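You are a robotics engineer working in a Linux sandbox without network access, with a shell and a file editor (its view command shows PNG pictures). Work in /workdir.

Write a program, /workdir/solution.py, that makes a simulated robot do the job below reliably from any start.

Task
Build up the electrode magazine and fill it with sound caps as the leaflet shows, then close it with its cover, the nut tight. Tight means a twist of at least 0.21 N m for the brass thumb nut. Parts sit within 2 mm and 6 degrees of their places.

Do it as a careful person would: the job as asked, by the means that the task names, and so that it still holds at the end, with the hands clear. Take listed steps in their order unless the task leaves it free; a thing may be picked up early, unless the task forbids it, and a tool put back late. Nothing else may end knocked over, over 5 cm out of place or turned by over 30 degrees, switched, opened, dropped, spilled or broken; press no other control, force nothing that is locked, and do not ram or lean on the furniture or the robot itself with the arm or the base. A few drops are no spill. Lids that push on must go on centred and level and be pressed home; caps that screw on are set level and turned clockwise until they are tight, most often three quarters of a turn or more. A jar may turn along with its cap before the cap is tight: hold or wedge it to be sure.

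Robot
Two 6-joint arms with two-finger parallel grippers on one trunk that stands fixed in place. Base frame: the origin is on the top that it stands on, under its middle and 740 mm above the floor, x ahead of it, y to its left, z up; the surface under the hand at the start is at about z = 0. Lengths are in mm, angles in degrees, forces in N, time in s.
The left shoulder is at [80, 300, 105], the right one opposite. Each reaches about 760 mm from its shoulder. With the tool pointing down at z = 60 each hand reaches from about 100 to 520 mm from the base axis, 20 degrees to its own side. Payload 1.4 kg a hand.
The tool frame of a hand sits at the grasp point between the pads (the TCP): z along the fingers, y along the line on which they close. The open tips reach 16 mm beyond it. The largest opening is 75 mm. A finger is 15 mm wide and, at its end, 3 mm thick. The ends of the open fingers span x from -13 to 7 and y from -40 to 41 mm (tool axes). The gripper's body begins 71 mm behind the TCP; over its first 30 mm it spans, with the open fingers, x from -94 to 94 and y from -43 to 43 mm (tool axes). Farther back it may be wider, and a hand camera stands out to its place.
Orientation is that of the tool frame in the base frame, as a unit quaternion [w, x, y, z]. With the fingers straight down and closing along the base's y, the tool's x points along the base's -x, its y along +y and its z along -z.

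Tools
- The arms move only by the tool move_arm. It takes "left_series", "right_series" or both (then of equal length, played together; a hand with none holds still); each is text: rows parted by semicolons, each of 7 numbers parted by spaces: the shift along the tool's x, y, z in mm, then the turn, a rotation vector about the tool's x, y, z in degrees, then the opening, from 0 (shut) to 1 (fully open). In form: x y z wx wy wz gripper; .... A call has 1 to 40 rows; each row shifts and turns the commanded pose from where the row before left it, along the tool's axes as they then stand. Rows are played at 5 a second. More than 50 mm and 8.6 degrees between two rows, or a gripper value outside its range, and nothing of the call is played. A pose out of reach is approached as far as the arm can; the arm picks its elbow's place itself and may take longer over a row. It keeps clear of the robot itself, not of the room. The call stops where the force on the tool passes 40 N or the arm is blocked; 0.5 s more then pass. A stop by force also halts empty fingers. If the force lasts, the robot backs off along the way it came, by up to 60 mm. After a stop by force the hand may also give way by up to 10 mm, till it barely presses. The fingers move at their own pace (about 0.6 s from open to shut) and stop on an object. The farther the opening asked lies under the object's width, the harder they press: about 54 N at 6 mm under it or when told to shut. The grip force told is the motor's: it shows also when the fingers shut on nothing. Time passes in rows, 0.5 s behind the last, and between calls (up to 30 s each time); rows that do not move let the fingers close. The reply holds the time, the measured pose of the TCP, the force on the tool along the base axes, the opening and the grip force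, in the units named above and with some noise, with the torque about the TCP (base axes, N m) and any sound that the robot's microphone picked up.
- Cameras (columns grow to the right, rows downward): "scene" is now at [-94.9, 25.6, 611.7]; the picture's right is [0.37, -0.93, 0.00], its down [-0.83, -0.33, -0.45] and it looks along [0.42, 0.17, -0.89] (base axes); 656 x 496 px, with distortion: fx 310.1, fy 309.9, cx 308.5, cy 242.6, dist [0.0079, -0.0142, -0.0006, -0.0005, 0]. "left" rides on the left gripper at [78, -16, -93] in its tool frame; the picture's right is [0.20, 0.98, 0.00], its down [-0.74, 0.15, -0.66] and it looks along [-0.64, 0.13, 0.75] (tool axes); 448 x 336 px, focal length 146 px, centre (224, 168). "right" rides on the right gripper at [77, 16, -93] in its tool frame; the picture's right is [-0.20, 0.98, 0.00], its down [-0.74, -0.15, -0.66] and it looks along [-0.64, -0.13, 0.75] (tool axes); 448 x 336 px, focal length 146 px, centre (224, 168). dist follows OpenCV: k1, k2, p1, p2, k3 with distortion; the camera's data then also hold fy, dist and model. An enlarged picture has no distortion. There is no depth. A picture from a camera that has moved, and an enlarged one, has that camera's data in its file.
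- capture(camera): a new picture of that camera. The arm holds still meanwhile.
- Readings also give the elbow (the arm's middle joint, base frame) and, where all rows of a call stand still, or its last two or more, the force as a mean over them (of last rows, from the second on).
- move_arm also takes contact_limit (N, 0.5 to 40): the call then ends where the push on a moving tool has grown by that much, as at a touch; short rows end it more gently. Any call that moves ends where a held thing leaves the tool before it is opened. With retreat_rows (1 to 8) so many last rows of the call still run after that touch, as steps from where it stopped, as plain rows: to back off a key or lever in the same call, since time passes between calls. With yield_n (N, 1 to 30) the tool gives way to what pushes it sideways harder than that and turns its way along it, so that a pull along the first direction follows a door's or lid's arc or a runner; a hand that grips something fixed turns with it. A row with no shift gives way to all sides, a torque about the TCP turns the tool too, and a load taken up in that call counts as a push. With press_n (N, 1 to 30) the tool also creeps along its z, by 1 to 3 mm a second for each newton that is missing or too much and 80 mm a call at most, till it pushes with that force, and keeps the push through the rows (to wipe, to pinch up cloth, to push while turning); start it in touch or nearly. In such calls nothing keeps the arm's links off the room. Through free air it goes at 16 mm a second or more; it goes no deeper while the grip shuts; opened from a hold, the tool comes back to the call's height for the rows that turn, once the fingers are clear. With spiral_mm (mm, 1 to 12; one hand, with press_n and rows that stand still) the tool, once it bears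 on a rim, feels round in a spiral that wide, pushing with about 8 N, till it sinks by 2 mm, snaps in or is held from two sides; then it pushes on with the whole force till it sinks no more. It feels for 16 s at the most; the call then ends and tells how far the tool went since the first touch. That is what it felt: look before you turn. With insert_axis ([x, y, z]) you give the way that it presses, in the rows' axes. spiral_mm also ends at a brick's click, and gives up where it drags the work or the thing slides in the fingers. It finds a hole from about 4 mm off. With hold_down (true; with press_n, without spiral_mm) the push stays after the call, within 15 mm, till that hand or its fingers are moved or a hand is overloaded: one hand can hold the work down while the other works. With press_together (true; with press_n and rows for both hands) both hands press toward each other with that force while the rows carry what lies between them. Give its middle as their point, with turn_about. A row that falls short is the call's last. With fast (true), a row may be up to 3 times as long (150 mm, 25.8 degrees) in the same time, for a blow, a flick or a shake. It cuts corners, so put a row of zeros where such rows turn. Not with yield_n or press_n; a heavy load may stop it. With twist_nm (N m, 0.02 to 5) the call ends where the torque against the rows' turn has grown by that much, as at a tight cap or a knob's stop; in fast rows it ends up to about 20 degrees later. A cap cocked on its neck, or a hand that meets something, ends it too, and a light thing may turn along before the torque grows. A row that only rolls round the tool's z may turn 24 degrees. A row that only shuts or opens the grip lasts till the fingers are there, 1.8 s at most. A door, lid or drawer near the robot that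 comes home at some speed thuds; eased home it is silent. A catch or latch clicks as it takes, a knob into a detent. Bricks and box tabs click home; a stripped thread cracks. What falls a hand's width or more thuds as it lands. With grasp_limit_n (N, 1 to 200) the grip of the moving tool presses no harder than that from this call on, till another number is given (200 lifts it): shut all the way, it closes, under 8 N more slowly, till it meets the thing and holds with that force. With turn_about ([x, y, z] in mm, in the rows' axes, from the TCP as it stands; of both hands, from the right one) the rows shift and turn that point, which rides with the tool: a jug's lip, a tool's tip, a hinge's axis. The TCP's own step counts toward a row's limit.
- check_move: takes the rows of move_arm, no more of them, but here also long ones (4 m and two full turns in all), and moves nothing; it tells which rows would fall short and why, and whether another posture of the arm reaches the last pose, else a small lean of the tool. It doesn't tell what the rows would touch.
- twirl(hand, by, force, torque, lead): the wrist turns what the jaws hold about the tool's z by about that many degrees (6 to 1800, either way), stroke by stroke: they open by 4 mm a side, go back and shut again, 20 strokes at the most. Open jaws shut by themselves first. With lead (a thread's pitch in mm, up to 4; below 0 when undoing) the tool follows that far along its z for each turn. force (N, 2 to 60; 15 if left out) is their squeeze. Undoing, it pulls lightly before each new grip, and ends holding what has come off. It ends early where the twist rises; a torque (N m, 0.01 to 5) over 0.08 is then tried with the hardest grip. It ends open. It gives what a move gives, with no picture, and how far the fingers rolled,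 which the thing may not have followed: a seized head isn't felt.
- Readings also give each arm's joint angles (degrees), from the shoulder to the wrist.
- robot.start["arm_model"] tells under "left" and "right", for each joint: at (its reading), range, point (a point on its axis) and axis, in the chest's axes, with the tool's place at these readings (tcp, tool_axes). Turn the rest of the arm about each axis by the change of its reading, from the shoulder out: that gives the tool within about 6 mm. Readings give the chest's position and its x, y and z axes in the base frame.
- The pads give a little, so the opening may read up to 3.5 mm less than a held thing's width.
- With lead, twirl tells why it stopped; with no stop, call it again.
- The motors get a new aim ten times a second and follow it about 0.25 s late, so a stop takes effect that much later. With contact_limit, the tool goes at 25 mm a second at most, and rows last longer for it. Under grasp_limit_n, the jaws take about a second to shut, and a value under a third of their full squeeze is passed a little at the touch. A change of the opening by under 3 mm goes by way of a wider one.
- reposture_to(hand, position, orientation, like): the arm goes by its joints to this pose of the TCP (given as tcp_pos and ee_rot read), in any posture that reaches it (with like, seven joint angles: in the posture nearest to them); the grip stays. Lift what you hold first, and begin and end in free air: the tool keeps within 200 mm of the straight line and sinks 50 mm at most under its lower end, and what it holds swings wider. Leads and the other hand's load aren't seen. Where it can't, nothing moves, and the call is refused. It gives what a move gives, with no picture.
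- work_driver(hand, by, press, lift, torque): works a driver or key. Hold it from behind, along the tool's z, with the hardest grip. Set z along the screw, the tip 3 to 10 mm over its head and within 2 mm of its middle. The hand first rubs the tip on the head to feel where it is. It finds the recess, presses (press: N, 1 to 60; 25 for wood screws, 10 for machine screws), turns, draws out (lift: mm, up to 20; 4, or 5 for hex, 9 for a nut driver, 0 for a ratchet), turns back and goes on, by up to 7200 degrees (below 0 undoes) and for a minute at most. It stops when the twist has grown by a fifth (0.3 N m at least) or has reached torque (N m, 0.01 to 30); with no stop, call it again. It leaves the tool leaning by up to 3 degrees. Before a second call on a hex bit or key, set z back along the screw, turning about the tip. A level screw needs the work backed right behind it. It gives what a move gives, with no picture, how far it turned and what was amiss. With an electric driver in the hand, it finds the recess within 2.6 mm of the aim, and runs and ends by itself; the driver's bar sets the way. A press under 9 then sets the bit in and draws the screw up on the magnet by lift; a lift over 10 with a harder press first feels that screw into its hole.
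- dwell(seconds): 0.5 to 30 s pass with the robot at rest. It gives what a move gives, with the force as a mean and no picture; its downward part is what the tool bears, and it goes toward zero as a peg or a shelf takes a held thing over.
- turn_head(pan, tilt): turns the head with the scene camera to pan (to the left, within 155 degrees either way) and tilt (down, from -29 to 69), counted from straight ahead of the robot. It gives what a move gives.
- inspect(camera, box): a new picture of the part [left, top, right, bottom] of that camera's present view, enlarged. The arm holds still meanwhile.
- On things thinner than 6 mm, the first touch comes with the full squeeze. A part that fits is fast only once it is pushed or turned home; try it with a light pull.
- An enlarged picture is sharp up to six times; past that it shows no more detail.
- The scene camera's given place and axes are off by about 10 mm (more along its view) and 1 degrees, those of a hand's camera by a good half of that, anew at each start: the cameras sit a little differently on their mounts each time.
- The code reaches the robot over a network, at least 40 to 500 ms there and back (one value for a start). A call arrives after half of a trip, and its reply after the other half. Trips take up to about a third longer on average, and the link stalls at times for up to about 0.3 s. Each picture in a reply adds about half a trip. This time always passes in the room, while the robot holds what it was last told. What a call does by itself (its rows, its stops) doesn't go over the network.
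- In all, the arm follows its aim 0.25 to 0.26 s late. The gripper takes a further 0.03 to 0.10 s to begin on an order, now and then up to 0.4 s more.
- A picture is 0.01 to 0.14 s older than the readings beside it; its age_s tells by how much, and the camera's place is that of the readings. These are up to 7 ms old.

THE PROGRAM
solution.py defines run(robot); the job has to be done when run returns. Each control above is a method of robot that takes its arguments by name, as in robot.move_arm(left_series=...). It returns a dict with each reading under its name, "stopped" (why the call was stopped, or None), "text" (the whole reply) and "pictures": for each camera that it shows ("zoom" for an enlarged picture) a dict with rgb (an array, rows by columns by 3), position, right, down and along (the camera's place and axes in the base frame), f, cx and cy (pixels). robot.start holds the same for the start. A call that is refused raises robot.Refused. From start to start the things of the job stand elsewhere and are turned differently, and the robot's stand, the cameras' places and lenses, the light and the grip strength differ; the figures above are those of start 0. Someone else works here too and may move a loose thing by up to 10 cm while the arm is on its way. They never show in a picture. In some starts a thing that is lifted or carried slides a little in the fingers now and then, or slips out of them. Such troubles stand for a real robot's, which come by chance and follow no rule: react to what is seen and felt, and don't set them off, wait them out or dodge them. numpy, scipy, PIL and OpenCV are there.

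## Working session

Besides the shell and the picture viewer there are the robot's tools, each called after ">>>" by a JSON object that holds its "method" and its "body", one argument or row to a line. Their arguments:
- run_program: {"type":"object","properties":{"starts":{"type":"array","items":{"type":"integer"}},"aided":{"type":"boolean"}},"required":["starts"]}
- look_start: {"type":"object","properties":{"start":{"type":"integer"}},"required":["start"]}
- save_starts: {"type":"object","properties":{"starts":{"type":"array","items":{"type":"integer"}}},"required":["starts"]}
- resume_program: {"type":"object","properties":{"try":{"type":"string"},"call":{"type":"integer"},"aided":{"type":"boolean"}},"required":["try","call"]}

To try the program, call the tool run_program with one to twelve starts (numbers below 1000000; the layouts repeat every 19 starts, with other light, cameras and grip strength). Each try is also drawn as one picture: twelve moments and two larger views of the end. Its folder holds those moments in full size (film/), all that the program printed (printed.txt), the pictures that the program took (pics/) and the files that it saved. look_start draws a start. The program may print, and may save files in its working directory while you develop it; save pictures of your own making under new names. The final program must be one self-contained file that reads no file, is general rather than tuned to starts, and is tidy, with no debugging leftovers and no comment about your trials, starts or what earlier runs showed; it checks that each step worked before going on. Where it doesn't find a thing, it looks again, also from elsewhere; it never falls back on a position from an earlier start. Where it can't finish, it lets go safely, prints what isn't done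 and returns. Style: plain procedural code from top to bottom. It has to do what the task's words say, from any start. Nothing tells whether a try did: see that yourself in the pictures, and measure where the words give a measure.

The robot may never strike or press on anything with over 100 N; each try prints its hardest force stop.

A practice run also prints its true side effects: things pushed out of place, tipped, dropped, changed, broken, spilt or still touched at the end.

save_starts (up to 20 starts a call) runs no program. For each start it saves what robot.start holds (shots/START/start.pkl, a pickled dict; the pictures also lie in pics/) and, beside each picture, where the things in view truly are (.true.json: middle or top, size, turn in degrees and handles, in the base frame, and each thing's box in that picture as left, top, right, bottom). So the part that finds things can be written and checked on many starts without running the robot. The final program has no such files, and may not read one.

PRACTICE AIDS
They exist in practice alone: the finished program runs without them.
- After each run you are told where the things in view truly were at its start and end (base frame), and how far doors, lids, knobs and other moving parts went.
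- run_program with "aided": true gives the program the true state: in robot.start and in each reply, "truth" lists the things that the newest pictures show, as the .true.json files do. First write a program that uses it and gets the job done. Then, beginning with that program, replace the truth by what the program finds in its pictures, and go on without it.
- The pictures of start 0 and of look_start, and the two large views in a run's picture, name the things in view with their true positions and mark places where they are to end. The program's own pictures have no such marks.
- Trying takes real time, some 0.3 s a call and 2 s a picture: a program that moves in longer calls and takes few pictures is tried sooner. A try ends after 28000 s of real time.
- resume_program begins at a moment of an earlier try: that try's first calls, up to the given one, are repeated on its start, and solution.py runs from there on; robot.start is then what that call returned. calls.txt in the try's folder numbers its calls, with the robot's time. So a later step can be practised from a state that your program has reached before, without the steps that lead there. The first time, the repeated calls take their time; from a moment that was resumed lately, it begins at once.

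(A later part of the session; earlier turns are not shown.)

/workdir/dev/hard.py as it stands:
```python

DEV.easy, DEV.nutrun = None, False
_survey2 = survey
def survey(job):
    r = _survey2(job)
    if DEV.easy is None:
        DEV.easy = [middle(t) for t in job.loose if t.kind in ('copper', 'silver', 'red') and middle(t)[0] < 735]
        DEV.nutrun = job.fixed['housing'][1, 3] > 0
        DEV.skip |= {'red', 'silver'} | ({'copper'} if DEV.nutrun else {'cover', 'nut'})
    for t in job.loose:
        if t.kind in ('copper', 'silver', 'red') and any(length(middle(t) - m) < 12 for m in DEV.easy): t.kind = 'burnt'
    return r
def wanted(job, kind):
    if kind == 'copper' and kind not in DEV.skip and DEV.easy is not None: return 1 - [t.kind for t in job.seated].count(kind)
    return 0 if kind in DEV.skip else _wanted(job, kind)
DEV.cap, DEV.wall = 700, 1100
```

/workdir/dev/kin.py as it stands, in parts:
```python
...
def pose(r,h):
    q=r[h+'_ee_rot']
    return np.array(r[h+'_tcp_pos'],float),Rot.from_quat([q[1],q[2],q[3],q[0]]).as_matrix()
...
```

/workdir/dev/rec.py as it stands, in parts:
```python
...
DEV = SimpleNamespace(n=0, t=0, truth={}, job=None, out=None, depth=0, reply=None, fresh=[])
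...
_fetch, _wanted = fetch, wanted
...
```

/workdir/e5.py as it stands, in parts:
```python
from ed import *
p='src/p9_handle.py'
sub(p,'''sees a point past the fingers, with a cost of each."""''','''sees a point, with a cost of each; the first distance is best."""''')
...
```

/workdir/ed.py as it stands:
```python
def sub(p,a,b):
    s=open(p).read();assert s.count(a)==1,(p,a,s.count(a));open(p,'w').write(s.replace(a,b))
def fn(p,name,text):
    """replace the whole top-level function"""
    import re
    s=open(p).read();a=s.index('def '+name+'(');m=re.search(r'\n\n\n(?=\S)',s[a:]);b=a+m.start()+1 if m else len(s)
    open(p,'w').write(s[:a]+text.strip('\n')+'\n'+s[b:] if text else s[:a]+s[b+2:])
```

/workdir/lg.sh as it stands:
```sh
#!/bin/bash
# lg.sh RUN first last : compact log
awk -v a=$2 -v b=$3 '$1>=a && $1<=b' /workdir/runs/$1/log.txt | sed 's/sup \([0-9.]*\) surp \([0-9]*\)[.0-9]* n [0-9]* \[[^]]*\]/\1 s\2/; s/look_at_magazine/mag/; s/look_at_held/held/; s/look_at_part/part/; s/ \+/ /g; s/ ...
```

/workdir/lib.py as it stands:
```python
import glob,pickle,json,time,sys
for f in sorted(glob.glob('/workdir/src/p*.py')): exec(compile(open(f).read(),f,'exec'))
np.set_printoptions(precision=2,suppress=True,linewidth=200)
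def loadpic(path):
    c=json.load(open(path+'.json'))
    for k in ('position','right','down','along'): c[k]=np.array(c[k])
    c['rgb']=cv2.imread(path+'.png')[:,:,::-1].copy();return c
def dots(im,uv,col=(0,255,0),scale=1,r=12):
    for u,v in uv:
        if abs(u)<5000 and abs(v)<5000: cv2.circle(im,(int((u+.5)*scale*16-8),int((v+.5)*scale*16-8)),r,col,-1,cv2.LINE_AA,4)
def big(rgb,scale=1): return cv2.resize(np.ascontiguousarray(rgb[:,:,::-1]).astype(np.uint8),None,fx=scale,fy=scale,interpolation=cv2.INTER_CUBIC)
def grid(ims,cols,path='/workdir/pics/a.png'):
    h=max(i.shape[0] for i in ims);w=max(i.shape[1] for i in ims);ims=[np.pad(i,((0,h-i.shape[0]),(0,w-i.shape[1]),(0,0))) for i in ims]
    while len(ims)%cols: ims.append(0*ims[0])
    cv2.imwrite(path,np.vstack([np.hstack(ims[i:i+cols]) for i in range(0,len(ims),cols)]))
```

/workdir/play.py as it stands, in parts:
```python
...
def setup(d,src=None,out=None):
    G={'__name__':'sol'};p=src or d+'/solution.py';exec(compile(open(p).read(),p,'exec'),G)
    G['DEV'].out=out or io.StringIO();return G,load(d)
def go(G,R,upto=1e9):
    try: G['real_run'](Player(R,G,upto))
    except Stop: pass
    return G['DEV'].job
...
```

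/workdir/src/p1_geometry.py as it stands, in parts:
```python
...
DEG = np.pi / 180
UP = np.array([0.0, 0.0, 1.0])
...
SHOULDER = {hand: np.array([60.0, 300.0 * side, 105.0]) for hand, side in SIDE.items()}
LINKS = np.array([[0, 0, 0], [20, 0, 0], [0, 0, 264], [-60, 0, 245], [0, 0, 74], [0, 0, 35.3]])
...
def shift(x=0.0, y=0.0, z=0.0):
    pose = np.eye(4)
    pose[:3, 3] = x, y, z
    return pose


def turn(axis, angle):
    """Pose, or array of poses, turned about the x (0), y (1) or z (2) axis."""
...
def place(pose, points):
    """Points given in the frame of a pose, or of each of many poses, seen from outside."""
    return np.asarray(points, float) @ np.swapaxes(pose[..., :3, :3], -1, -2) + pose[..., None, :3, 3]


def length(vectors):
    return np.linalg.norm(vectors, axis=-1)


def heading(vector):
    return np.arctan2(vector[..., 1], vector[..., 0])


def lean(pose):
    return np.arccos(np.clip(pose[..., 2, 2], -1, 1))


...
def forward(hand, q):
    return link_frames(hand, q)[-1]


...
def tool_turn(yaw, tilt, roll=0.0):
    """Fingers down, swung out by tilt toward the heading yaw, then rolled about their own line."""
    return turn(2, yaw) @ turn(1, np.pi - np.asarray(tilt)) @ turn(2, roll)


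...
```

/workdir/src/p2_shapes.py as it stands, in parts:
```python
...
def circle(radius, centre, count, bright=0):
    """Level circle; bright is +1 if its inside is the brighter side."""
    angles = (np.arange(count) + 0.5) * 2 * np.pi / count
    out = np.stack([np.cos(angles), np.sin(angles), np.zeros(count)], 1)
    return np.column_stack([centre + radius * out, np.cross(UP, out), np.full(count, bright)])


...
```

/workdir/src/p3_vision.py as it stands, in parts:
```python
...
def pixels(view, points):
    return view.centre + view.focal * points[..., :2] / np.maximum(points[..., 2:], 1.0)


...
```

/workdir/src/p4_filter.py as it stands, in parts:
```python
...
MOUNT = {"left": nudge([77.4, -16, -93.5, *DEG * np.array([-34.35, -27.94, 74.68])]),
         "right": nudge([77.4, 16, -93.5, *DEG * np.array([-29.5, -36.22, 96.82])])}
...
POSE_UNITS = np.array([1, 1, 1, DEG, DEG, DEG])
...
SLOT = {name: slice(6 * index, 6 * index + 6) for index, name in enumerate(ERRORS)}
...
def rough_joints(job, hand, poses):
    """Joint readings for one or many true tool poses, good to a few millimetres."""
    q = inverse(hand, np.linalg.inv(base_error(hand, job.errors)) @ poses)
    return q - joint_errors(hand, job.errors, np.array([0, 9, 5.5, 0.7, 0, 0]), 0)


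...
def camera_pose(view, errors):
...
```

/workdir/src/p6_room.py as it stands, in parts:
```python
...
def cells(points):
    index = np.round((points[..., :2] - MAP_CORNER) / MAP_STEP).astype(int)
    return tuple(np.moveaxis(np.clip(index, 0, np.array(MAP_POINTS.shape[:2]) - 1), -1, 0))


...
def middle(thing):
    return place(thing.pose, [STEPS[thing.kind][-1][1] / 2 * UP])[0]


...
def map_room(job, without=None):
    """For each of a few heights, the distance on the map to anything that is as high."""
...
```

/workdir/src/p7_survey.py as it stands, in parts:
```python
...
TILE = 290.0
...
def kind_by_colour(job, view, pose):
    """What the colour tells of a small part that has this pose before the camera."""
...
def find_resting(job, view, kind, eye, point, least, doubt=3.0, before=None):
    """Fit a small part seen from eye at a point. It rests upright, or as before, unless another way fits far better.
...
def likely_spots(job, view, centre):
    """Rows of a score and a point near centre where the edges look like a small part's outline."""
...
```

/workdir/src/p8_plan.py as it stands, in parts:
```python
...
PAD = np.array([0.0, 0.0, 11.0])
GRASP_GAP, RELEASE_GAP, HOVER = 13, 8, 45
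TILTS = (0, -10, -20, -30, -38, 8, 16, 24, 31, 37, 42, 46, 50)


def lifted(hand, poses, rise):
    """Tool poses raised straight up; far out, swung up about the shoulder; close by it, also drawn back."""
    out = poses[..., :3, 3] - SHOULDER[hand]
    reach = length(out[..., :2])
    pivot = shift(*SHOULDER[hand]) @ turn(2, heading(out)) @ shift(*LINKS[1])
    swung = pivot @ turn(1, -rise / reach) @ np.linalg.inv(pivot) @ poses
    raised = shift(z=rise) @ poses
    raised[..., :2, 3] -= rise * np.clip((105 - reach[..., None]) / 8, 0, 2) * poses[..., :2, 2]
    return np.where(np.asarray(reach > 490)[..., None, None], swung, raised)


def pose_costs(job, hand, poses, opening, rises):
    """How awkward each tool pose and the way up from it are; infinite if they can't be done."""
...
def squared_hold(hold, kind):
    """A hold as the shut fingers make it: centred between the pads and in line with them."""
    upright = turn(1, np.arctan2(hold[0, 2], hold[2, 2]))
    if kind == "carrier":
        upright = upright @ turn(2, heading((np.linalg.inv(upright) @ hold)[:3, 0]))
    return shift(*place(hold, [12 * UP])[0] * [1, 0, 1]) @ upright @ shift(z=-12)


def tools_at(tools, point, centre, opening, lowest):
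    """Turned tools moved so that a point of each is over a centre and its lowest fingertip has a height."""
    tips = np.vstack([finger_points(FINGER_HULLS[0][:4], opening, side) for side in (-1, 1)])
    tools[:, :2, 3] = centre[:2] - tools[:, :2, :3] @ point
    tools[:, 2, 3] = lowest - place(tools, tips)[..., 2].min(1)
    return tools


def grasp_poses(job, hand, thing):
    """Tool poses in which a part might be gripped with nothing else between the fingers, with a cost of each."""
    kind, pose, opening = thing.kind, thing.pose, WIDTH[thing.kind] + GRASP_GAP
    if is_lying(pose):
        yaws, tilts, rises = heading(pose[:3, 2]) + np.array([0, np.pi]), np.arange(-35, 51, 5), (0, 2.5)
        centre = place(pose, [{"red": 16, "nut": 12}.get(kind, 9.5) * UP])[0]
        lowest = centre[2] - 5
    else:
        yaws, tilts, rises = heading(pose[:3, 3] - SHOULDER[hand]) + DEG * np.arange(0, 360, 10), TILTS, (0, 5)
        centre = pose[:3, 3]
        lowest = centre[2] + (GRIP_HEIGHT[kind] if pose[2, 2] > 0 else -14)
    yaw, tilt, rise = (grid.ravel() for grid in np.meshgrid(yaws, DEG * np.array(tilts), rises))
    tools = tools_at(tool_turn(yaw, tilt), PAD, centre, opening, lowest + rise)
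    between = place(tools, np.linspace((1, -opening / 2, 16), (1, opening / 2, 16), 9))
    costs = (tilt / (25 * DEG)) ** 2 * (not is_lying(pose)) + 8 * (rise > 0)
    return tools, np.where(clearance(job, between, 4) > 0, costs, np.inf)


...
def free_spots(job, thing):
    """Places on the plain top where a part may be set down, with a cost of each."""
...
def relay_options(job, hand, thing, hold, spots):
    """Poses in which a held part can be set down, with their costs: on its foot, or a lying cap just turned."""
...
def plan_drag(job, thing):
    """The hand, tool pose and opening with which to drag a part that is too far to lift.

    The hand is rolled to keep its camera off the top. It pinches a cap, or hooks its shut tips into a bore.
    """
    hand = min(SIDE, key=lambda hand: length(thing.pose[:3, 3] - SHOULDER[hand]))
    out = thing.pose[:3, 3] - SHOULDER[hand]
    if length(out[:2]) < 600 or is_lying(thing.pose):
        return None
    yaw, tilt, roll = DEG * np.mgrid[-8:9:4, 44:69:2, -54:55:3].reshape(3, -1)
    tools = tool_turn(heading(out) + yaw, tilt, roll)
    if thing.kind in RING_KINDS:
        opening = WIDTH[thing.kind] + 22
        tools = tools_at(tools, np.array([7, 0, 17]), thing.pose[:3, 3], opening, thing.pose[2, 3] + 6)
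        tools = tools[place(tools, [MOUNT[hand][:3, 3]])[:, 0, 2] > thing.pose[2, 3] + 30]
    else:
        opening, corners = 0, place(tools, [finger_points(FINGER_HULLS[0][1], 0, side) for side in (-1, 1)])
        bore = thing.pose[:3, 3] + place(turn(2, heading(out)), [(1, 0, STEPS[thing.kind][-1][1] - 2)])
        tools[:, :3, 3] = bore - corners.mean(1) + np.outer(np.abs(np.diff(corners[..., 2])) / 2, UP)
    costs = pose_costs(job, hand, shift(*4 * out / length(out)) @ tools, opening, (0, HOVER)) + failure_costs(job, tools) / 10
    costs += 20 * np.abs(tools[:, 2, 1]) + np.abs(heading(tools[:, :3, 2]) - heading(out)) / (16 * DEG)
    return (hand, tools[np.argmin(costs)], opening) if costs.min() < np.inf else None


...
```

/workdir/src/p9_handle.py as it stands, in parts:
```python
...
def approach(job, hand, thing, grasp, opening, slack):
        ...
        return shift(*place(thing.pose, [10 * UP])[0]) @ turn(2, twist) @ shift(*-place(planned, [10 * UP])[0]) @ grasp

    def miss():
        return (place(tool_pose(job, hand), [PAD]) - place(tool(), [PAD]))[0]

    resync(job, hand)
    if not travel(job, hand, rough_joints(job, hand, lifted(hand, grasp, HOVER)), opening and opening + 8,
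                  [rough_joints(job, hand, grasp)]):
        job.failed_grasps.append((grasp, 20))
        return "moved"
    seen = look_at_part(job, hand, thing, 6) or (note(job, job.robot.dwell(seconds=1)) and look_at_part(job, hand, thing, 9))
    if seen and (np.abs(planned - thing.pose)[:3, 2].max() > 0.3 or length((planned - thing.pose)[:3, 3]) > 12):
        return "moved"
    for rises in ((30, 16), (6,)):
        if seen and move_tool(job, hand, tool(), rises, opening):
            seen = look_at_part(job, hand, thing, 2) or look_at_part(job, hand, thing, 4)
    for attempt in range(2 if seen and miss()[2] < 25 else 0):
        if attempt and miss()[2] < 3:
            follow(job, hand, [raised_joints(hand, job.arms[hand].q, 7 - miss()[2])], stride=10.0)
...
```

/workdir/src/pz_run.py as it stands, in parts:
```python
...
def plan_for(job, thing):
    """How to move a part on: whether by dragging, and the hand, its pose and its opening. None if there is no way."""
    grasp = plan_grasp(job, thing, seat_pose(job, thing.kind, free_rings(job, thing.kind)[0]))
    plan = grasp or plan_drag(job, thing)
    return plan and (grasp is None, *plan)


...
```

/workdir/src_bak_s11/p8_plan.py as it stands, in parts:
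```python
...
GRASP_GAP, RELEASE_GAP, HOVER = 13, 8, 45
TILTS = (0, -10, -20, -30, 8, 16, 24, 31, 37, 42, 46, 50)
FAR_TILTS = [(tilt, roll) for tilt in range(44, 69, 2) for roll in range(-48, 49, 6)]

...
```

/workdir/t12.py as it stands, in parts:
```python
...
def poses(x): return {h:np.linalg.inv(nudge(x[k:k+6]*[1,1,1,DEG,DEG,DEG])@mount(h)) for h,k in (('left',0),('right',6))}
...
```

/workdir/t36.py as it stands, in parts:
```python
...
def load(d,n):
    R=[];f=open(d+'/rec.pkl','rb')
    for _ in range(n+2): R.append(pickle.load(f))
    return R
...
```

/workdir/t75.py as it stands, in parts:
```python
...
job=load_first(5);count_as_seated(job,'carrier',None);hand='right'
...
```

```bash
cd /workdir && ./lg.sh 033_start62 108 135 230; cat src/p6_room.py
```

```text
 108 157.8 lower -> 0.90
 109 157.8 mag -> 0.91 s0 rel [-0.1 0.7 68.6] lean 1.11 open 34.80 true [316, -241, 81] tilt 1
 110 161.1 move_tool -> True [42. 28. 14. 0.] miss [ 0.2 -0.1 1.9]
 111 162.5 lower -> 0.81
 112 162.5 mag -> 0.69 s0 rel [ 0.1 0.3 24.7] lean 0.24 open 34.80 true [315, -240, 37] tilt 0
 113 162.5 held -> 0.83 s0 rel [ 0. 0.3 24.7] lean 0.14 open 34.80 true [315, -240, 37] tilt 0
 113 162.5 put_in -> True
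 113 162.5 let_go right
 115 167.7 move_tool -> True [12 25 45] miss [-1.7 -0.8 -2. ]
 115 167.7 let_go -> True
 116 167.7 is_seen_seated -> 0.86 s2 carrier true [315, -240, 37] tilt 0
 116 167.7 seat_part -> True
 116 167.7 search_with_hands copper


# ---------------------------------------------------------------------------------------------
# The room: a map of heights, and balls that stand for the arm
# ---------------------------------------------------------------------------------------------

MAP_STEP, MAP_CORNER = 2.0, np.array([-240.0, -800.0])
MAP_POINTS = np.dstack([*(np.mgrid[:580, :800] * MAP_STEP + MAP_CORNER[:, None, None]), np.zeros((580, 800))])
TALL, TRAY_FLOOR, TRAY_RIM = 280.0, 4.0, 10.0
STEPS = {"copper": [(8, 22)], "silver": [(8, 22)], "red": [(9.5, 22)], "burnt": [(9, 22)], "nut": [(16, 18)],
         "cover": [(74, 3), (16, 16)], "carrier": [(71.5, 8), (18, 25)]}
FINGER_BALLS = np.array([(x, 2 * (z < -25) + radius, z, radius)
                         for z, radius, count in ((14.5, 1.5, 3), (10, 2, 4), (4, 2.6, 5), (-3, 3.2, 5), (-11, 4, 5),
                                                  (-21, 6, 5), (-34, 9, 4), (-50, 12, 4))
                         for x in np.linspace(-19 + 0.95 * z + 1.4 * radius, 7 - radius, count)])
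BODY_BALLS = ([(x, y, -86, 25) for x in (-72, -44, -16) for y in (-36, 0, 36)]
              + [(-44, 0, -135, 42), (20, 0, -120, 18), (50, 0, -112, 14)] + [(-90, y, -65, 14) for y in (-25, 0, 25)])
FOLDED = DEG * np.array([0, -14, 102, 82, 0, 0])
PARKED = DEG * np.array([138, 24, 68, 76, 0, 0])


def cells(points):
    index = np.round((points[..., :2] - MAP_CORNER) / MAP_STEP).astype(int)
    return tuple(np.moveaxis(np.clip(index, 0, np.array(MAP_POINTS.shape[:2]) - 1), -1, 0))


def patch(points, radius=0.0):
    """Mask of the map's cells within a radius of the hull of some points."""
    mask = np.zeros(MAP_POINTS.shape[:2], np.uint8)
    around = np.asarray(points, float)[:, None, :2] + circle(radius + 0.01, 0, 24)[:, :2]
    corners = (around.reshape(-1, 2) - MAP_CORNER)[:, ::-1] / MAP_STEP
    cv2.fillConvexPoly(mask, cv2.convexHull(np.round(8 * corners).astype(np.int32)), 1, shift=3)
    return mask > 0


def distance_to(mask):
    return MAP_STEP * np.minimum(cv2.distanceTransform((~mask).astype(np.uint8), cv2.DIST_L2, 5), 1e4)


def is_lying(pose):
    return np.abs(lean(pose) - np.pi / 2) < 50 * DEG


def middle(thing):
    return place(thing.pose, [STEPS[thing.kind][-1][1] / 2 * UP])[0]


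def solids(job, without=None):
    """Everything known but the arms' links and the top's far side, as points, radius and height."""
    housing = job.fixed["housing"]
    shapes = [(place(housing, PLATE_CORNERS), 1, 13), ([housing[:3, 3]], 77, DISH_RIM),
              ([housing[:3, 3]], 6, SPINDLE_TOP), ([(0, 0)], 56, 22), ([(0, 0), (-45, 0)], 28, 700)]
    for shoulder in SHOULDER.values():
        shapes += [(shoulder + [(x, y, 0) for x in (-36, 36) for y in (-100, 100)], 4, 9), ([shoulder], 52, 150)]
    for thing in job.loose + job.seated:
        if thing is not without and lean(thing.pose) > 40 * DEG:
            radius = STEPS[thing.kind][0][0]
            shapes.append((place(thing.pose, [5 * UP, 16 * UP]), radius + 1.5, max(22, 2 * radius)))
        elif thing is not without:
            shapes += [([thing.pose[:3, 3]], radius, round(thing.pose[2, 3] + top)) for radius, top in STEPS[thing.kind]]
    return shapes


def map_room(job, without=None):
    """For each of a few heights, the distance on the map to anything that is as high."""
    heights = job.ground.copy()
    for points, radius, height in solids(job, without):
        mask = patch(points, radius)
        heights[mask] = np.maximum(heights[mask], height)
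    job.room = {level: distance_to(heights >= level) for level in np.unique(heights) if level > 0}


def hand_balls(hand, opening):
    """Centres and radii of balls that cover the hand, in the tool's frame."""
    fingers = [np.column_stack([finger_points(FINGER_BALLS[:, :3], opening, side), FINGER_BALLS[:, 3]])
               for side in (-1, 1)]
    return np.vstack([*fingers, BODY_BALLS, [*MOUNT[hand][:3, 3] + [3, 0, -3], 16]])


def link_balls(hand, q):
    """Centres of balls of about 48 mm radius that cover the upper arm, the forearm and the wrist."""
    joints = np.stack([frame[..., :3, 3] for frame in link_frames(hand, q)[1:5]], -2)
    shares = np.linspace(0, 3, 16)[:, None] - np.arange(4)
    return np.maximum(1 - np.abs(shares), 0) @ joints


def clearance(job, centres, radii, steep=0.0):
    """The least gap between each set of balls and the things in the room. Gaps above them count 1 + steep times."""
    where, gaps = cells(centres), []
    for level, distances in job.room.items():
        above = np.maximum(centres[..., 2] - level, 0)
        gaps.append(np.hypot(distances[where], above + steep * np.maximum(above - radii, 0)))
    return (np.min(gaps, 0) - radii).min(-1)


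def own_gap(hand, q, balls):
    """About how far balls on the tool stay from the room that the robot keeps free round its arms and mast."""
    frames = link_frames(hand, q)
    centres = place(frames[-1], balls[:, :3])
    upper = place(np.linalg.inv(frames[1]), centres)
    gaps = [np.hypot(length(upper[..., :2]), np.maximum(np.abs(upper[..., 2] - 132) - 132, 0)) - 46,
            length(centres[..., :2] + centres[..., 2:] * [0.2, 0]) - 38]
    for shoulder, height in ((SHOULDER[hand], 55), (SHOULDER[OTHER[hand]], 200)):
        gaps.append(np.hypot(length((centres - shoulder)[..., :2]), np.maximum(centres[..., 2] - height, 0)) - 66)
    return (np.min(gaps, 0) - balls[:, 3]).min(-1)


def ground_gap(job, centres, radii):
    return (centres[..., 2] - radii - job.floor[cells(centres)]).min(-1)
```

```bash
cd /workdir && grep -n "search_with_hands" -A14 runs/033_start62/log.txt | cut -c1-260 | head -70; cat state.py; sed -n 1,60p play.py
```

```text
51: 116  167.7 search_with_hands copper
52- 145  218.4   calibrate left
53- 149  228.8     find_fingers -> True
54- 150  228.8     look_at_magazine -> sup 0.70 surp 0.78 n 308 [-0.5 -3.2 -0.9 -0.3 -1.6 -0.3]
55- 153  233.3     look_at_magazine -> sup 0.56 surp 1.50 n 303 [ 2.1  1.5 -2.  -0.  -0.  -0.2]
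56- 156  237.0     look_at_magazine -> sup 0.71 surp 2.76 n 303 [ 0.4  1.5  4.7  0.5  0.1 -0.2]
57- 159  243.4     look_at_magazine -> sup 0.74 surp 1.29 n 299 [ 1.1  1.2  0.7  0.2 -0.1 -0.2]
58- 162  247.8     look_at_magazine -> sup 0.72 surp 3.80 n 302 [ 2.1  0.2 -1.5 -0.4 -0.2 -0.2]
59- 165  251.3     look_at_magazine -> sup 0.74 surp 1.04 n 291 [-0.6  0.2  1.2  0.2  0.1  0.1]
60- 165  251.3   calibrate -> True zero [-0.   1.2 -0.2 -1.7 -0.6 -0. ] base [-7.7  4.3  3.5  0.2 -1.   0.1] mount [ 0.2 -0.5  3.3  0.4 -0.1 -0.1]
61: 177  268.0 search_with_hands ->
62- 178  277.4 survey
63- 202  294.2 survey -> True housing [ 318.1 -235.8   -0. ] cover [289 222   8]  1.00; copper [ 262 -466   15]  0.85; copper [ 333 -546   15]  0.85; copper [ 488 -369   11]  0.83; copper [ 185 -205   11]  0.83; copper [ 506 -125   11]  0.82; nut [471  16   9]
64: 202  294.2 search_with_hands copper
65: 243  379.2 search_with_hands ->
66- 244  388.7 survey
67- 267  403.8 survey -> True housing [ 318.1 -235.8   -0. ] cover [289 222   8]  1.00; copper [ 332 -545   15]  0.87; copper [ 262 -466   15]  0.85; copper [ 488 -369   11]  0.84; copper [ 505 -125   11]  0.84; copper [ 185 -205   11]  0.82; nut [470  15   9]
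68: 267  403.8 search_with_hands copper
69: 308  487.6 search_with_hands ->
70- 309  497.2 survey
71- 332  512.1 survey -> True housing [ 318.1 -235.8   -0. ] cover [289 222   8]  1.00; copper [ 332 -546   15]  0.86; copper [ 262 -466   15]  0.85; copper [ 488 -369   11]  0.84; copper [ 506 -125   11]  0.84; copper [ 185 -205   11]  0.83; nut [471  15   9]
72: 332  512.1 search_with_hands copper
73: 373  599.3 search_with_hands ->
74- 374  608.8 survey
75- 397  623.9 survey -> True housing [ 318.1 -235.8   -0. ] cover [288 222   8]  1.00; copper [ 332 -545   15]  0.85; copper [ 261 -466   15]  0.85; copper [ 488 -369   11]  0.83; copper [ 185 -205   11]  0.82; copper [ 505 -125   11]  0.82; nut [470  15   9]
76: 397  623.9 search_with_hands copper
77: 438  710.0 search_with_hands ->
78- 439  719.4 survey
79- 462  734.1 survey -> True housing [ 318.1 -235.8   -0. ] cover [288 222   8]  1.00; copper [ 332 -546   15]  0.86; copper [ 261 -466   15]  0.85; copper [ 488 -370   11]  0.83; copper [ 505 -125   11]  0.83; copper [ 185 -205   11]  0.82; nut [470  15   9]
80: 462  734.1 search_with_hands copper
81: 502  821.1 search_with_hands ->
82- 503  830.6 NOTE skip copper
83- 503  830.6 END 1079.13
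"""state.py RUN upto : replay and pickle the job as it was at the last plan_grasp -> /tmp/RUN_upto.pkl"""
import os
os.environ['OMP_NUM_THREADS']='1';os.environ['OPENBLAS_NUM_THREADS']='1'
from play import *
cv2.setNumThreads(1)
run,upto=sys.argv[1],int(sys.argv[2]);G,R=setup('/workdir/runs/'+run);job=go(G,R,upto)
job.robot=job.wides=None;pickle.dump(job,open(f'/tmp/{run}_{upto}.pkl','wb'))
"""play.py RUNDIR : offline replay of a recorded try with the solution.py of that try (or SRC=path). Gives load(), PLAY."""
import pickle,cv2,numpy as np,sys,os,io
def load(d):
    R=[];f=open(d+'/rec.pkl','rb')
    while True:
        try: R.append(pickle.load(f))
        except Exception: break
    return R
def unpack(r):
    r=dict(r);r['pictures']={k:dict(p,rgb=cv2.imdecode(p['rgb'],1)) for k,p in r['pictures'].items()};return r
class Stop(BaseException): pass
class Player:
    class Refused(Exception): pass
    def __init__(s,R,G,upto=1e9): s.R=R;s.G=G;s.start=unpack(R[0][2]);s.i=0;s.upto=upto
    def __getattr__(s,name):
        def call(**k):
            s.i+=1
            if s.i>=len(s.R) or s.i>s.upto: raise Stop()
            n,kk,r=s.R[s.i]
            if n!=name: print('DIVERGED at',s.i,n,name);raise Stop()
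            if isinstance(r,str): s.G['DEV'].n+=1;raise s.Refused(r)
            r=unpack(r);s.G['seen_reply'](name,k,r);return r
        return call
def setup(d,src=None,out=None):
    G={'__name__':'sol'};p=src or d+'/solution.py';exec(compile(open(p).read(),p,'exec'),G)
    G['DEV'].out=out or io.StringIO();return G,load(d)
def go(G,R,upto=1e9):
    try: G['real_run'](Player(R,G,upto))
    except Stop: pass
    return G['DEV'].job
def overlay(G,store):
    """Keep (call number, view, outline, fits) of every search."""
    f=G['search']
    def g(view,outline,priors,*a,**k):
        r=f(view,outline,priors,*a,**k);store.append((G['DEV'].n,view,outline,priors,r));return r
    G['search']=g
def draw(G,item,scale=1,prior=False):
    n,view,outline,priors,fits=item
    im=cv2.resize(np.ascontiguousarray(np.clip(view.image*np.where(view.clear[...,None]>0,1,.7),0,255)[:,:,::-1]).astype(np.uint8),None,fx=scale,fy=scale,interpolation=cv2.INTER_CUBIC)
    for pose,col in ([(priors[0][0],(255,0,255))] if prior or not fits else [])+[(f.pose,(0,255,0)) for f in fits[:1]]:
        rows=G['visible_rows'](view,outline,pose)
        for u,v in G['projected'](view,rows,pose)[0]: cv2.circle(im,(int((u+.5)*scale*16-8),int((v+.5)*scale*16-8)),12,col,-1,cv2.LINE_AA,4)
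    cv2.putText(im,f"{n} "+(f"{fits[0].support:.2f}" if fits else ''),(4,16),0,.5,(0,255,255),1,cv2.LINE_AA);return im
def grid(ims,cols,path='/workdir/pics/a.png'):
    h=max(i.shape[0] for i in ims);w=max(i.shape[1] for i in ims);ims=[np.pad(i,((0,h-i.shape[0]),(0,w-i.shape[1]),(0,0))) for i in ims]
    while len(ims)%cols: ims.append(0*ims[0])
    cv2.imwrite(path,np.vstack([np.hstack(ims[i:i+cols]) for i in range(0,len(ims),cols)]))
if __name__=='__main__':
    # play.py RUN first last [cols] [scale]: overlays of the searches between these calls
    d='/workdir/runs/'+sys.argv[1];a,b=int(sys.argv[2]),int(sys.argv[3]);G,R=setup(d);S=[];overlay(G,S)
    try: go(G,R,b)
    except Exception as e: print('EXC',repr(e))
    S=[s for s in S if a<=s[0]<=b];print(len(S))
    grid([draw(G,s,float(sys.argv[5]) if len(sys.argv)>5 else 1) for s in S],int(sys.argv[4]) if len(sys.argv)>4 else 4)
```

```bash
cd /workdir && cat > t87.py <<'E'
import os
os.environ['OMP_NUM_THREADS']='1';os.environ['OPENBLAS_NUM_THREADS']='1'
from play import *
G,R=setup('/workdir/runs/033_start62')
f=G['find_small_parts'];store=[]
def g(job,tiles):
    if tiles[0][1].camera!='scene':
        pickle.dump((dict(vars(job),robot=None,wides=None),tiles),open('/tmp/s62_%d.pkl'%len(store),'wb'));store.append(1)
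    r=f(job,tiles);print(G['DEV'].n,tiles[0][0],[(t.kind,G['middle'](t).round(),round(t.support,2)) for t in r]);return r
G['find_small_parts']=g
go(G,R,123)
E
time python t87.py
```

```text
67 [ 70. 145.   0.] [('copper', array([ 262., -466.,   15.]), np.float64(0.85)), ('copper', array([ 332., -546.,   15.]), np.float64(0.85)), ('copper', array([ 488., -370.,   11.]), np.float64(0.84)), ('copper', array([ 506., -126.,   11.]), np.float64(0.83)), ('copper', array([ 185., -206.,   11.]), np.float64(0.82)), ('nut', array([471.,  15.,   9.]), np.float64(0.78)), ('red', array([ 493., -267.,   11.]), np.float64(0.7)), ('silver', array([ 252., -395.,   15.]), np.float64(0.57)), ('silver', array([ 450., -428.,   11.]), np.float64(0.56)), ('burnt', array([ 290., -502.,   15.]), np.float64(0.56)), ('burnt', array([ 323., -400.,   15.]), np.float64(0.56)), ('silver', array([ 191., -655.,   11.]), np.float64(0.49)), ('silver', array([ 584., -175.,    8.]), np.float64(0.44)), ('silver', array([ 433., -313.,   11.]), np.float64(0.44)), ('silver', array([715.,   1.,   8.]), np.float64(0.42)), ('silver', array([ 581., -197.,    8.]), np.float64(0.4)), ('silver', array([601.,   6.,   8.]), np.float64(0.39)), ('silver', array([ 567., -379.,    8.]), np.float64(0.38))]
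120 [ 150. -390.    0.] [('copper', array([ 262., -468.,   15.]), np.float64(0.81)), ('burnt', array([ 287., -503.,   15.]), np.float64(0.46))]
123 [  70. -145.    0.] [('copper', array([ 184., -206.,   11.]), np.float64(0.78))]
real	0m31.929s
user	0m31.493s
sys	0m0.421s
```

```bash
cd /workdir && cat > t88.py <<'E'
exec(open('/workdir/lib.py').read())
d,tiles=pickle.load(open('/tmp/s62_0.pkl','rb'));job=SimpleNamespace(**d)
centre,view=tiles[0];cam=camera_pose(view,job.errors);print(cam[:3,3])
P=np.array([117,-353,11.])
spots=np.vstack([likely_spots(job,view,c) for c in circle(TILE/8**.5,centre,4)[:,:3]])
for s in spots[np.argsort(length(spots[:,1:]-P))[:5]]:
    print(s.round(2),job.searchable[cells(s[1:])],kind_by_colour(job,view,np.linalg.inv(cam)@shift(*s[1:]-11*UP)))
    fit=find_resting(job,view,'copper',cam[:3,3],s[1:],0.2);print(fit and (fit.support,fit.found[:3,3]))
im=np.clip(view.image,0,255).astype(np.uint8)[:,:,::-1].copy()
u,v=pixels(view,place(np.linalg.inv(cam),[P]))[0];print(u,v,im.shape,view.clear[int(v),int(u)])
cv2.circle(im,(int(u),int(v)),30,(0,255,0),1)
m=(job.searchable*255).astype(np.uint8)[100:300,100:300];m=cv2.cvtColor(cv2.resize(m,(im.shape[0],im.shape[0]),interpolation=0),cv2.COLOR_GRAY2BGR)
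k=im.shape[0]/200;c=cells(P);cv2.circle(m,(int((c[1]-100)*k),int((c[0]-100)*k)),8,(0,0,255),2)
cv2.imwrite('pics/a.png',np.hstack([im,m]))
E
python t88.py
```

```text
[  92.6  -377.37  228.74]
[   0.27  120.67 -355.54   11.  ] True copper
(np.float64(0.6417427010018525), array([ 119.66, -351.17,   -0.06]))
[   0.34  111.81 -347.1    11.  ] True copper
(np.float64(0.6553273428939239), array([ 118.49, -350.39,   -0.08]))
[   0.25   85.47 -370.25   11.  ] True silver
None
[   0.28   86.96 -382.11   11.  ] True silver
None
[   0.3    87.15 -390.33   11.  ] True silver
None
237.15115110701012 61.861630768108725 (336, 448, 3) 1
```

View /workdir/pics/a.png

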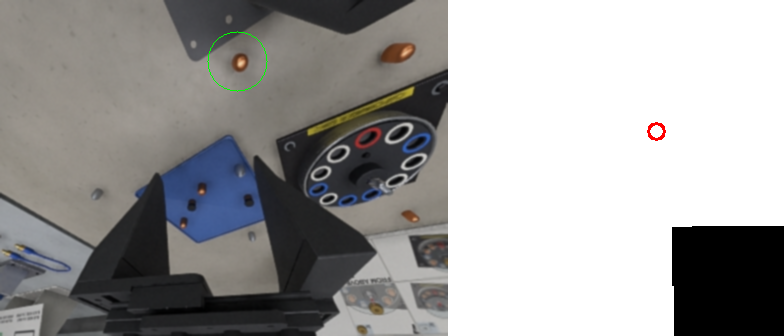

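```bash
cd /workdir && ls runs | grep 034; grep -h LIMIT runs/034_start24/log.txt runs/034_start5/log.txt 2>/dev/null | head -30 | cut -c1-120; cat src/p1_geometry.py | sed -n 60,146p
```

```text
034_start23
034_start24
034_start4
034_start42
034_start5
034_start61
034_start80
034_start99
  12   11.6 LIMIT z -8 tilt -10  105b    99b   120b   141b   144b   141b   123b  
  19   11.6 LIMIT z -8 tilt -20  102b    90b    93b   120b   126b   123b   120b  
  26   11.6 LIMIT z -8 tilt -30   96b    84b    78b    93b   102b   105b   108b  
  33   11.6 LIMIT z -8 tilt -38   90b    81b    72b    78b    87b    87b    93b  
  40   11.6 LIMIT z -8 tilt -45   87b    75b    63b    63b    69b    72b    81b  
  47   11.6 LIMIT z 7 tilt -10   99b    96b   111b   138b   144b   141b   123b  
  54   11.6 LIMIT z 7 tilt -20   96b    90b    93b   111b   120b   120b   117b  
  61   11.6 LIMIT z 7 tilt -30   93b    84b    78b    93b    93b    99b   102b  
  68   11.6 LIMIT z 7 tilt -38   90b    81b    72b    72b    78b    84b    90b  
  75   11.6 LIMIT z 7 tilt -45   87b    78b    69b    63b    66b    72b    78b  
  82   11.6 LIMIT z 22 tilt -10   93b    90b   102b   135b   138b   135b   117b  
  89   11.6 LIMIT z 22 tilt -20   90b    87b    93b   102b   111b   111b   108b  
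  96   11.6 LIMIT z 22 tilt -30   90b    84b    78b    87b    93b    93b    96b  
 103   11.6 LIMIT z 22 tilt -38   90b    81b    78b    72b    78b    78b    84b  
 110   11.6 LIMIT z 22 tilt -45   87b    81b    78b    72b    66b    69b    75b  
 117   11.6 LIMIT z 37 tilt -10   87b    87b    99b   120b   126b   123b   111b  
 124   11.6 LIMIT z 37 tilt -20   87b    84b    78b    99b   102b   102b   102b  
 131   11.6 LIMIT z 37 tilt -30   87b    84b    78b    78b    87b    87b    87b  
 138   11.6 LIMIT z 37 tilt -38   87b    81b    78b    78b    78b    78b    84b  
 145   11.6 LIMIT z 37 tilt -45   84b    81b    81b    78b    72b    72b    75b  
 152   11.6 LIMIT z 52 tilt -10   84b    81b    78b   111b   111b   111b    96b  
 159   11.6 LIMIT z 52 tilt -20   81b    81b    78b    93b    99b    96b    87b  
 166   11.6 LIMIT z 52 tilt -30   84b    81b    78b    78b    78b    84b    84b  
 173   11.6 LIMIT z 52 tilt -38   84b    81b    78b    78b    78b    78b    81b  
 175   11.6 LIMIT z 52 tilt -45   84b     --     --     --     --     --    75b  
  12   12.2 LIMIT z -8 tilt -10  105b    99b   117b   141b   144b   141b   123b  
  19   12.2 LIMIT z -8 tilt -20  102b    90b    99b   120b   126b   123b   120b  
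  26   12.2 LIMIT z -8 tilt -30   96b    84b    78b    93b   102b   105b   108b  
  33   12.2 LIMIT z -8 tilt -38   90b    81b    72b    78b    87b    87b    96b  
  40   12.2 LIMIT z -8 tilt -45   87b    75b    63b    63b    69b    72b    81b  
def step_between(start, end):
    """The step for which start @ nudge(step) is end."""
    pose = np.linalg.inv(start) @ end
    return np.concatenate([pose[..., :3, 3], Rotation.from_matrix(pose[..., :3, :3]).as_rotvec()], -1)


def place(pose, points):
    """Points given in the frame of a pose, or of each of many poses, seen from outside."""
    return np.asarray(points, float) @ np.swapaxes(pose[..., :3, :3], -1, -2) + pose[..., None, :3, 3]


def length(vectors):
    return np.linalg.norm(vectors, axis=-1)


def heading(vector):
    return np.arctan2(vector[..., 1], vector[..., 0])


def lean(pose):
    return np.arccos(np.clip(pose[..., 2, 2], -1, 1))


def link_frames(hand, q):
    """The frames of the six joints and of the tool, for one or many sets of joint angles."""
    pose, frames = shift(*SHOULDER[hand]), []
    for index, axis in enumerate(JOINT_AXES):
        pose = pose @ shift(*LINKS[index]) @ turn(axis, q[..., index])
        frames.append(pose)
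    return frames + [pose @ shift(*FLANGE_TO_TCP)]


def forward(hand, q):
    return link_frames(hand, q)[-1]


def inverse(hand, pose):
    """Joint angles for one or many tool poses; NaN where the arm is too short."""
    wrist = pose[..., :3, 3] - pose[..., :3, :3] @ (FLANGE_TO_TCP + LINKS[5]) - SHOULDER[hand]
    swing = heading(wrist)
    rest = turn(2, -swing) @ pose
    pitch = np.arctan2(rest[..., 0, 2], rest[..., 2, 2]) % (2 * np.pi)
    out = length(wrist[..., :2]) - LINKS[1, 0] - LINKS[4, 2] * np.sin(pitch)
    high = wrist[..., 2] - LINKS[4, 2] * np.cos(pitch)
    upper, fore = LINKS[2, 2], length(LINKS[3])
    cosine = (out ** 2 + high ** 2 - upper ** 2 - fore ** 2) / (2 * upper * fore)
    bend = np.arccos(np.where(np.abs(cosine) < 1, cosine, np.nan))
    shoulder = np.arctan2(out, high) - np.arctan2(fore * np.sin(bend), upper + fore * np.cos(bend))
    elbow = bend + np.arctan2(-LINKS[3, 0], LINKS[3, 2])
    return np.stack([swing, shoulder, elbow, pitch - shoulder - elbow,
                     -np.arcsin(np.clip(rest[..., 1, 2], -1, 1)),
                     np.arctan2(rest[..., 1, 0], rest[..., 1, 1])], -1)


def joint_room(q):
    """How far the joints are from their stops and from a straight elbow; below 0 is out of reach."""
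    room = np.minimum(q - JOINT_RANGE[0], JOINT_RANGE[1] - q)
    room[..., 2] = np.minimum(room[..., 2], q[..., 2] - 22 * DEG)
    return np.nan_to_num(room.min(-1), nan=-1.0)


def gravity_torques(hand, q, masses=LINK_MASSES):
    frames = link_frames(hand, q)
    torques = np.zeros(6)
    for link, centre, mass in masses:
        weight_at = place(frames[link], [centre])[0]
        for joint in range(link + 1):
            arm, axis = weight_at - frames[joint][:3, 3], frames[joint][:3, JOINT_AXES[joint]]
            torques[joint] += 9.81e-3 * mass * (arm[0] * axis[1] - arm[1] * axis[0])
    return torques


def tool_turn(yaw, tilt, roll=0.0):
    """Fingers down, swung out by tilt toward the heading yaw, then rolled about their own line."""
    return turn(2, yaw) @ turn(1, np.pi - np.asarray(tilt)) @ turn(2, roll)


def read_joints(reply, hand):
    """Joint angles of a reply, sharpened by the more finely told place of the tool."""
    q = DEG * np.array(reply[hand + "_joint angles"])[[0, 1, 3, 4, 5, 6]] - [0, 0, 0, 0, np.pi / 2, 0]
    q[[0, 4, 5]] *= -SIDE[hand]
    frames = link_frames(hand, q)
    tcp = frames[-1][:3, 3]
    levers = np.array([np.cross(frame[:3, axis], tcp - frame[:3, 3])
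                       for frame, axis in zip(frames, JOINT_AXES)]).T
    miss = np.array(reply[hand + "_tcp_pos"]) - tcp
    return q + levers.T @ np.linalg.solve(levers @ levers.T + 80 ** 2 * np.eye(3), miss)
```

```bash
cd /workdir && cp -r src src_bak_s12 && cat > e6.py <<'E'
from ed import *
p='src/p8_plan.py'
sub(p,'''TILTS = (0, -10, -20, -30, -38, 8, 16, 24, 31, 37, 42, 46, 50)
''','''TILTS = (0, -10, -20, -30, 8, 16, 24, 31, 37, 42, 46, 50)
''')
fn(p,'lifted','''def lifted(hand, poses, rise):
    """Tool poses raised straight up; far from the shoulder or close by it, swung up about it."""
    out = poses[..., :3, 3] - SHOULDER[hand]
    reach = length(out[..., :2])
    pivot = shift(*SHOULDER[hand]) @ turn(2, heading(out)) @ shift(*LINKS[1])
    swung = pivot @ turn(1, -rise / reach) @ np.linalg.inv(pivot) @ poses
    return np.where(np.asarray((reach > 490) | (reach < 95))[..., None, None], swung, shift(z=rise) @ poses)
''')
sub(p,'''    yaw, tilt, rise = (grid.ravel() for grid in np.meshgrid(yaws, DEG * np.array(tilts), rises))
    tools = tools_at(tool_turn(yaw, tilt), PAD, centre, opening, lowest + rise)
''','''    point = PAD
    if length((centre - SHOULDER[hand])[:2]) < 90:  # only the tips of a slanted hand get so near to the arm's foot
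        point, tilts, lowest = np.array([3, 0, 14]), (-38, -42), lowest - 2
    yaw, tilt, rise = (grid.ravel() for grid in np.meshgrid(yaws, DEG * np.array(tilts), rises))
    tools = tools_at(tool_turn(yaw, tilt), point, centre, opening, lowest + rise)
''')
sub(p,"np.mgrid[-8:9:4, 44:69:2, -54:55:3]","np.mgrid[-8:9:4, 44:69, -54:55:3]")
sub(p,"thing.pose[2, 3] + 30]","thing.pose[2, 3] + 29]")
p='src/p9_handle.py'
sub(p,'''        job.failed_grasps.append((grasp, 20))
        return "moved"
    seen''','''        job.failed_grasps.append((grasp, 20 if job.arms[hand].lost else 8))
        return "moved"
    seen''')
sub('dev/hard.py','''def wanted(job, kind):
''','''_fsp = find_small_parts
def find_small_parts(job, tiles):
    DEV.finding = True
    try: r = _fsp(job, tiles)
    finally: DEV.finding = False
    for t in r:
        if DEV.easy and t.kind in ('copper', 'silver', 'red') and any(length(middle(t) - m) < 12 for m in DEV.easy): t.kind = 'burnt'
    return r
DEV.finding = False
def wanted(job, kind):
    if DEV.finding: return _wanted(job, kind)
''')
E
python e6.py && cat > t85.py <<'E'
exec(open('/workdir/lib.py').read())
job=pickle.load(open('/tmp/033_start24_121.pkl','rb'));job.failed_grasps=[]
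t=[l for l in job.loose if l.kind=='copper' and middle(l)[0]<150][0];print(middle(t),job.errors[SLOT['right','base']]/POSE_UNITS,job.errors[SLOT['right','zero']]/DEG)
hand='right';map_room(job,t)
tools,c0=grasp_poses(job,hand,t);c=c0+pose_costs(job,hand,tools,29,(0,15,HOVER))
def desc(tool):
    s=''
    for rise in (0,6,16,45):
        q=rough_joints(job,hand,lifted(hand,tool,rise));T=forward(hand,q);tip=place(T,[(0,0,16)])[0]-SHOULDER[hand]*[1,1,0]
        if rise==0: s=f'tilt {(np.pi-lean(tool))/DEG:.0f} read tilt {(np.pi-lean(T))/DEG:.0f} off {(heading(-T[:3,2])-heading(tip)+np.pi)%(2*np.pi)/DEG-180:.0f} {(q/DEG).round()}'
        s+=f' | r {length(tip[:2]):.0f} z {tip[2]:.0f}'
    return s
for i in np.argsort(c)[:16]:
    if c[i]==np.inf: break
    print(f'{c[i]:.1f}',desc(tools[i]))
import time;t0=time.time()
for k in range(5):
    d,h,T,op=plan_for(job,t);print(d,h,desc(T),time.time()-t0)
    hold=squared_hold(np.linalg.inv(T)@t.pose,'copper');g,c=relay_options(job,h,t,hold,free_spots(job,t));i=np.argmin(c);print('   relay',c[i],g[i][:3,3],lean(g[i])/DEG,rough_joints(job,h,g[i]@np.linalg.inv(hold))/DEG)
    job.failed_grasps.append((T,8))
job=pickle.load(open('/tmp/034_start4_53.pkl','rb'))
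t=[l for l in job.loose if l.kind=='copper' and middle(l)[0]>750][0];map_room(job,t);p0=t.pose
for dx in (0,4,8,12):
    t.pose=shift(dx)@p0;h,T,op=plan_drag(job,t);print(middle(t),'tilt',180-lean(T)/DEG,'slope',np.arcsin(T[2,1])/DEG,rough_joints(job,h,T)/DEG,'cam',(T@MOUNT[h])[2,3])
E
python t85.py
```

```text
[ 122.28 -347.44   10.94] [ 9.91  3.82 -5.28 -0.21 -1.16  1.44] [ 0.    0.73 -1.24  2.07 -0.14 -1.  ]
22.1 tilt 38 read tilt 37 off -30 [-68.  11. 136.  69.  -6.  10.] | r 74 z 10 | r 81 z 14 | r 91 z 22 | r 115 z 52
22.8 tilt 38 read tilt 36 off -40 [-75.  10. 137.  68.  -8.  13.] | r 74 z 10 | r 81 z 14 | r 91 z 23 | r 115 z 52
23.3 tilt 38 read tilt 36 off -50 [-82.   8. 139.  68.  -9.  15.] | r 74 z 10 | r 81 z 14 | r 91 z 23 | r 115 z 53
23.7 tilt 38 read tilt 36 off -60 [-89.   7. 141.  67. -11.  18.] | r 74 z 10 | r 80 z 14 | r 91 z 23 | r 115 z 53
24.2 tilt 38 read tilt 36 off -70 [-96.   4. 143.  66. -13.  20.] | r 73 z 10 | r 80 z 14 | r 91 z 23 | r 114 z 54
26.1 tilt 38 read tilt 37 off -21 [-61.  12. 135.  69.  -4.   8.] | r 74 z 10 | r 81 z 14 | r 91 z 22 | r 115 z 51
False right tilt 38 read tilt 37 off -30 [-68.  11. 136.  69.  -6.  10.] | r 74 z 10 | r 81 z 14 | r 91 z 22 | r 115 z 52 0.18334698677062988
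   relay 4.352115687138252 [336. -32.   0.] 0.0 [ 65.45  36.48  93.47  61.01  35.11 -68.23]
False right tilt 38 read tilt 36 off -50 [-82.   8. 139.  68.  -9.  15.] | r 74 z 10 | r 81 z 14 | r 91 z 23 | r 115 z 53 0.4768071174621582
   relay 4.352095297617721 [336. -32.   0.] 0.0 [ 65.45  36.48  93.47  61.01  35.11 -68.23]
False right tilt 38 read tilt 36 off -70 [-96.   4. 143.  66. -13.  20.] | r 73 z 10 | r 80 z 14 | r 91 z 23 | r 114 z 54 0.7454943656921387
   relay 4.352094967014602 [336. -32.   0.] 0.0 [ 65.45  36.48  93.47  61.01  35.11 -68.23]
False right tilt 38 read tilt 37 off -21 [-61.  12. 135.  69.  -4.   8.] | r 74 z 10 | r 81 z 14 | r 91 z 22 | r 115 z 51 1.0104539394378662
   relay 4.352132724174189 [336. -32.   0.] 0.0 [ 65.45  36.48  93.47  61.01  35.11 -68.23]
False right tilt 38 read tilt 36 off -40 [-75.  10. 137.  68.  -8.  13.] | r 74 z 10 | r 81 z 14 | r 91 z 23 | r 115 z 52 1.2704734802246094
   relay 4.352103084050551 [336. -32.   0.] 0.0 [ 65.45  36.48  93.47  61.01  35.11 -68.23]
[ 765.29 -162.59   10.99] tilt 63.999999999999986 slope 36.970991743201054 [ 9.61 73.8  33.91 11.87 -0.09 37.87] cam 29.821786353154952
[ 769.29 -162.59   10.99] tilt 68.00000000000001 slope 43.55352285758319 [ 8.13 72.86 39.62  3.25 -5.14 41.95] cam 29.515080655900817
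[ 773.29 -162.59   10.99] tilt 68.00000000000001 slope 43.55352285758319 [ 8.09 74.98 35.35  5.39 -5.12 41.96] cam 29.515080655900817
[ 777.29 -162.59   10.99] tilt 68.00000000000001 slope 43.55352285758319 [ 9.09 75.13 35.07  5.38 -0.44 43.88] cam 29.515080655900817
```

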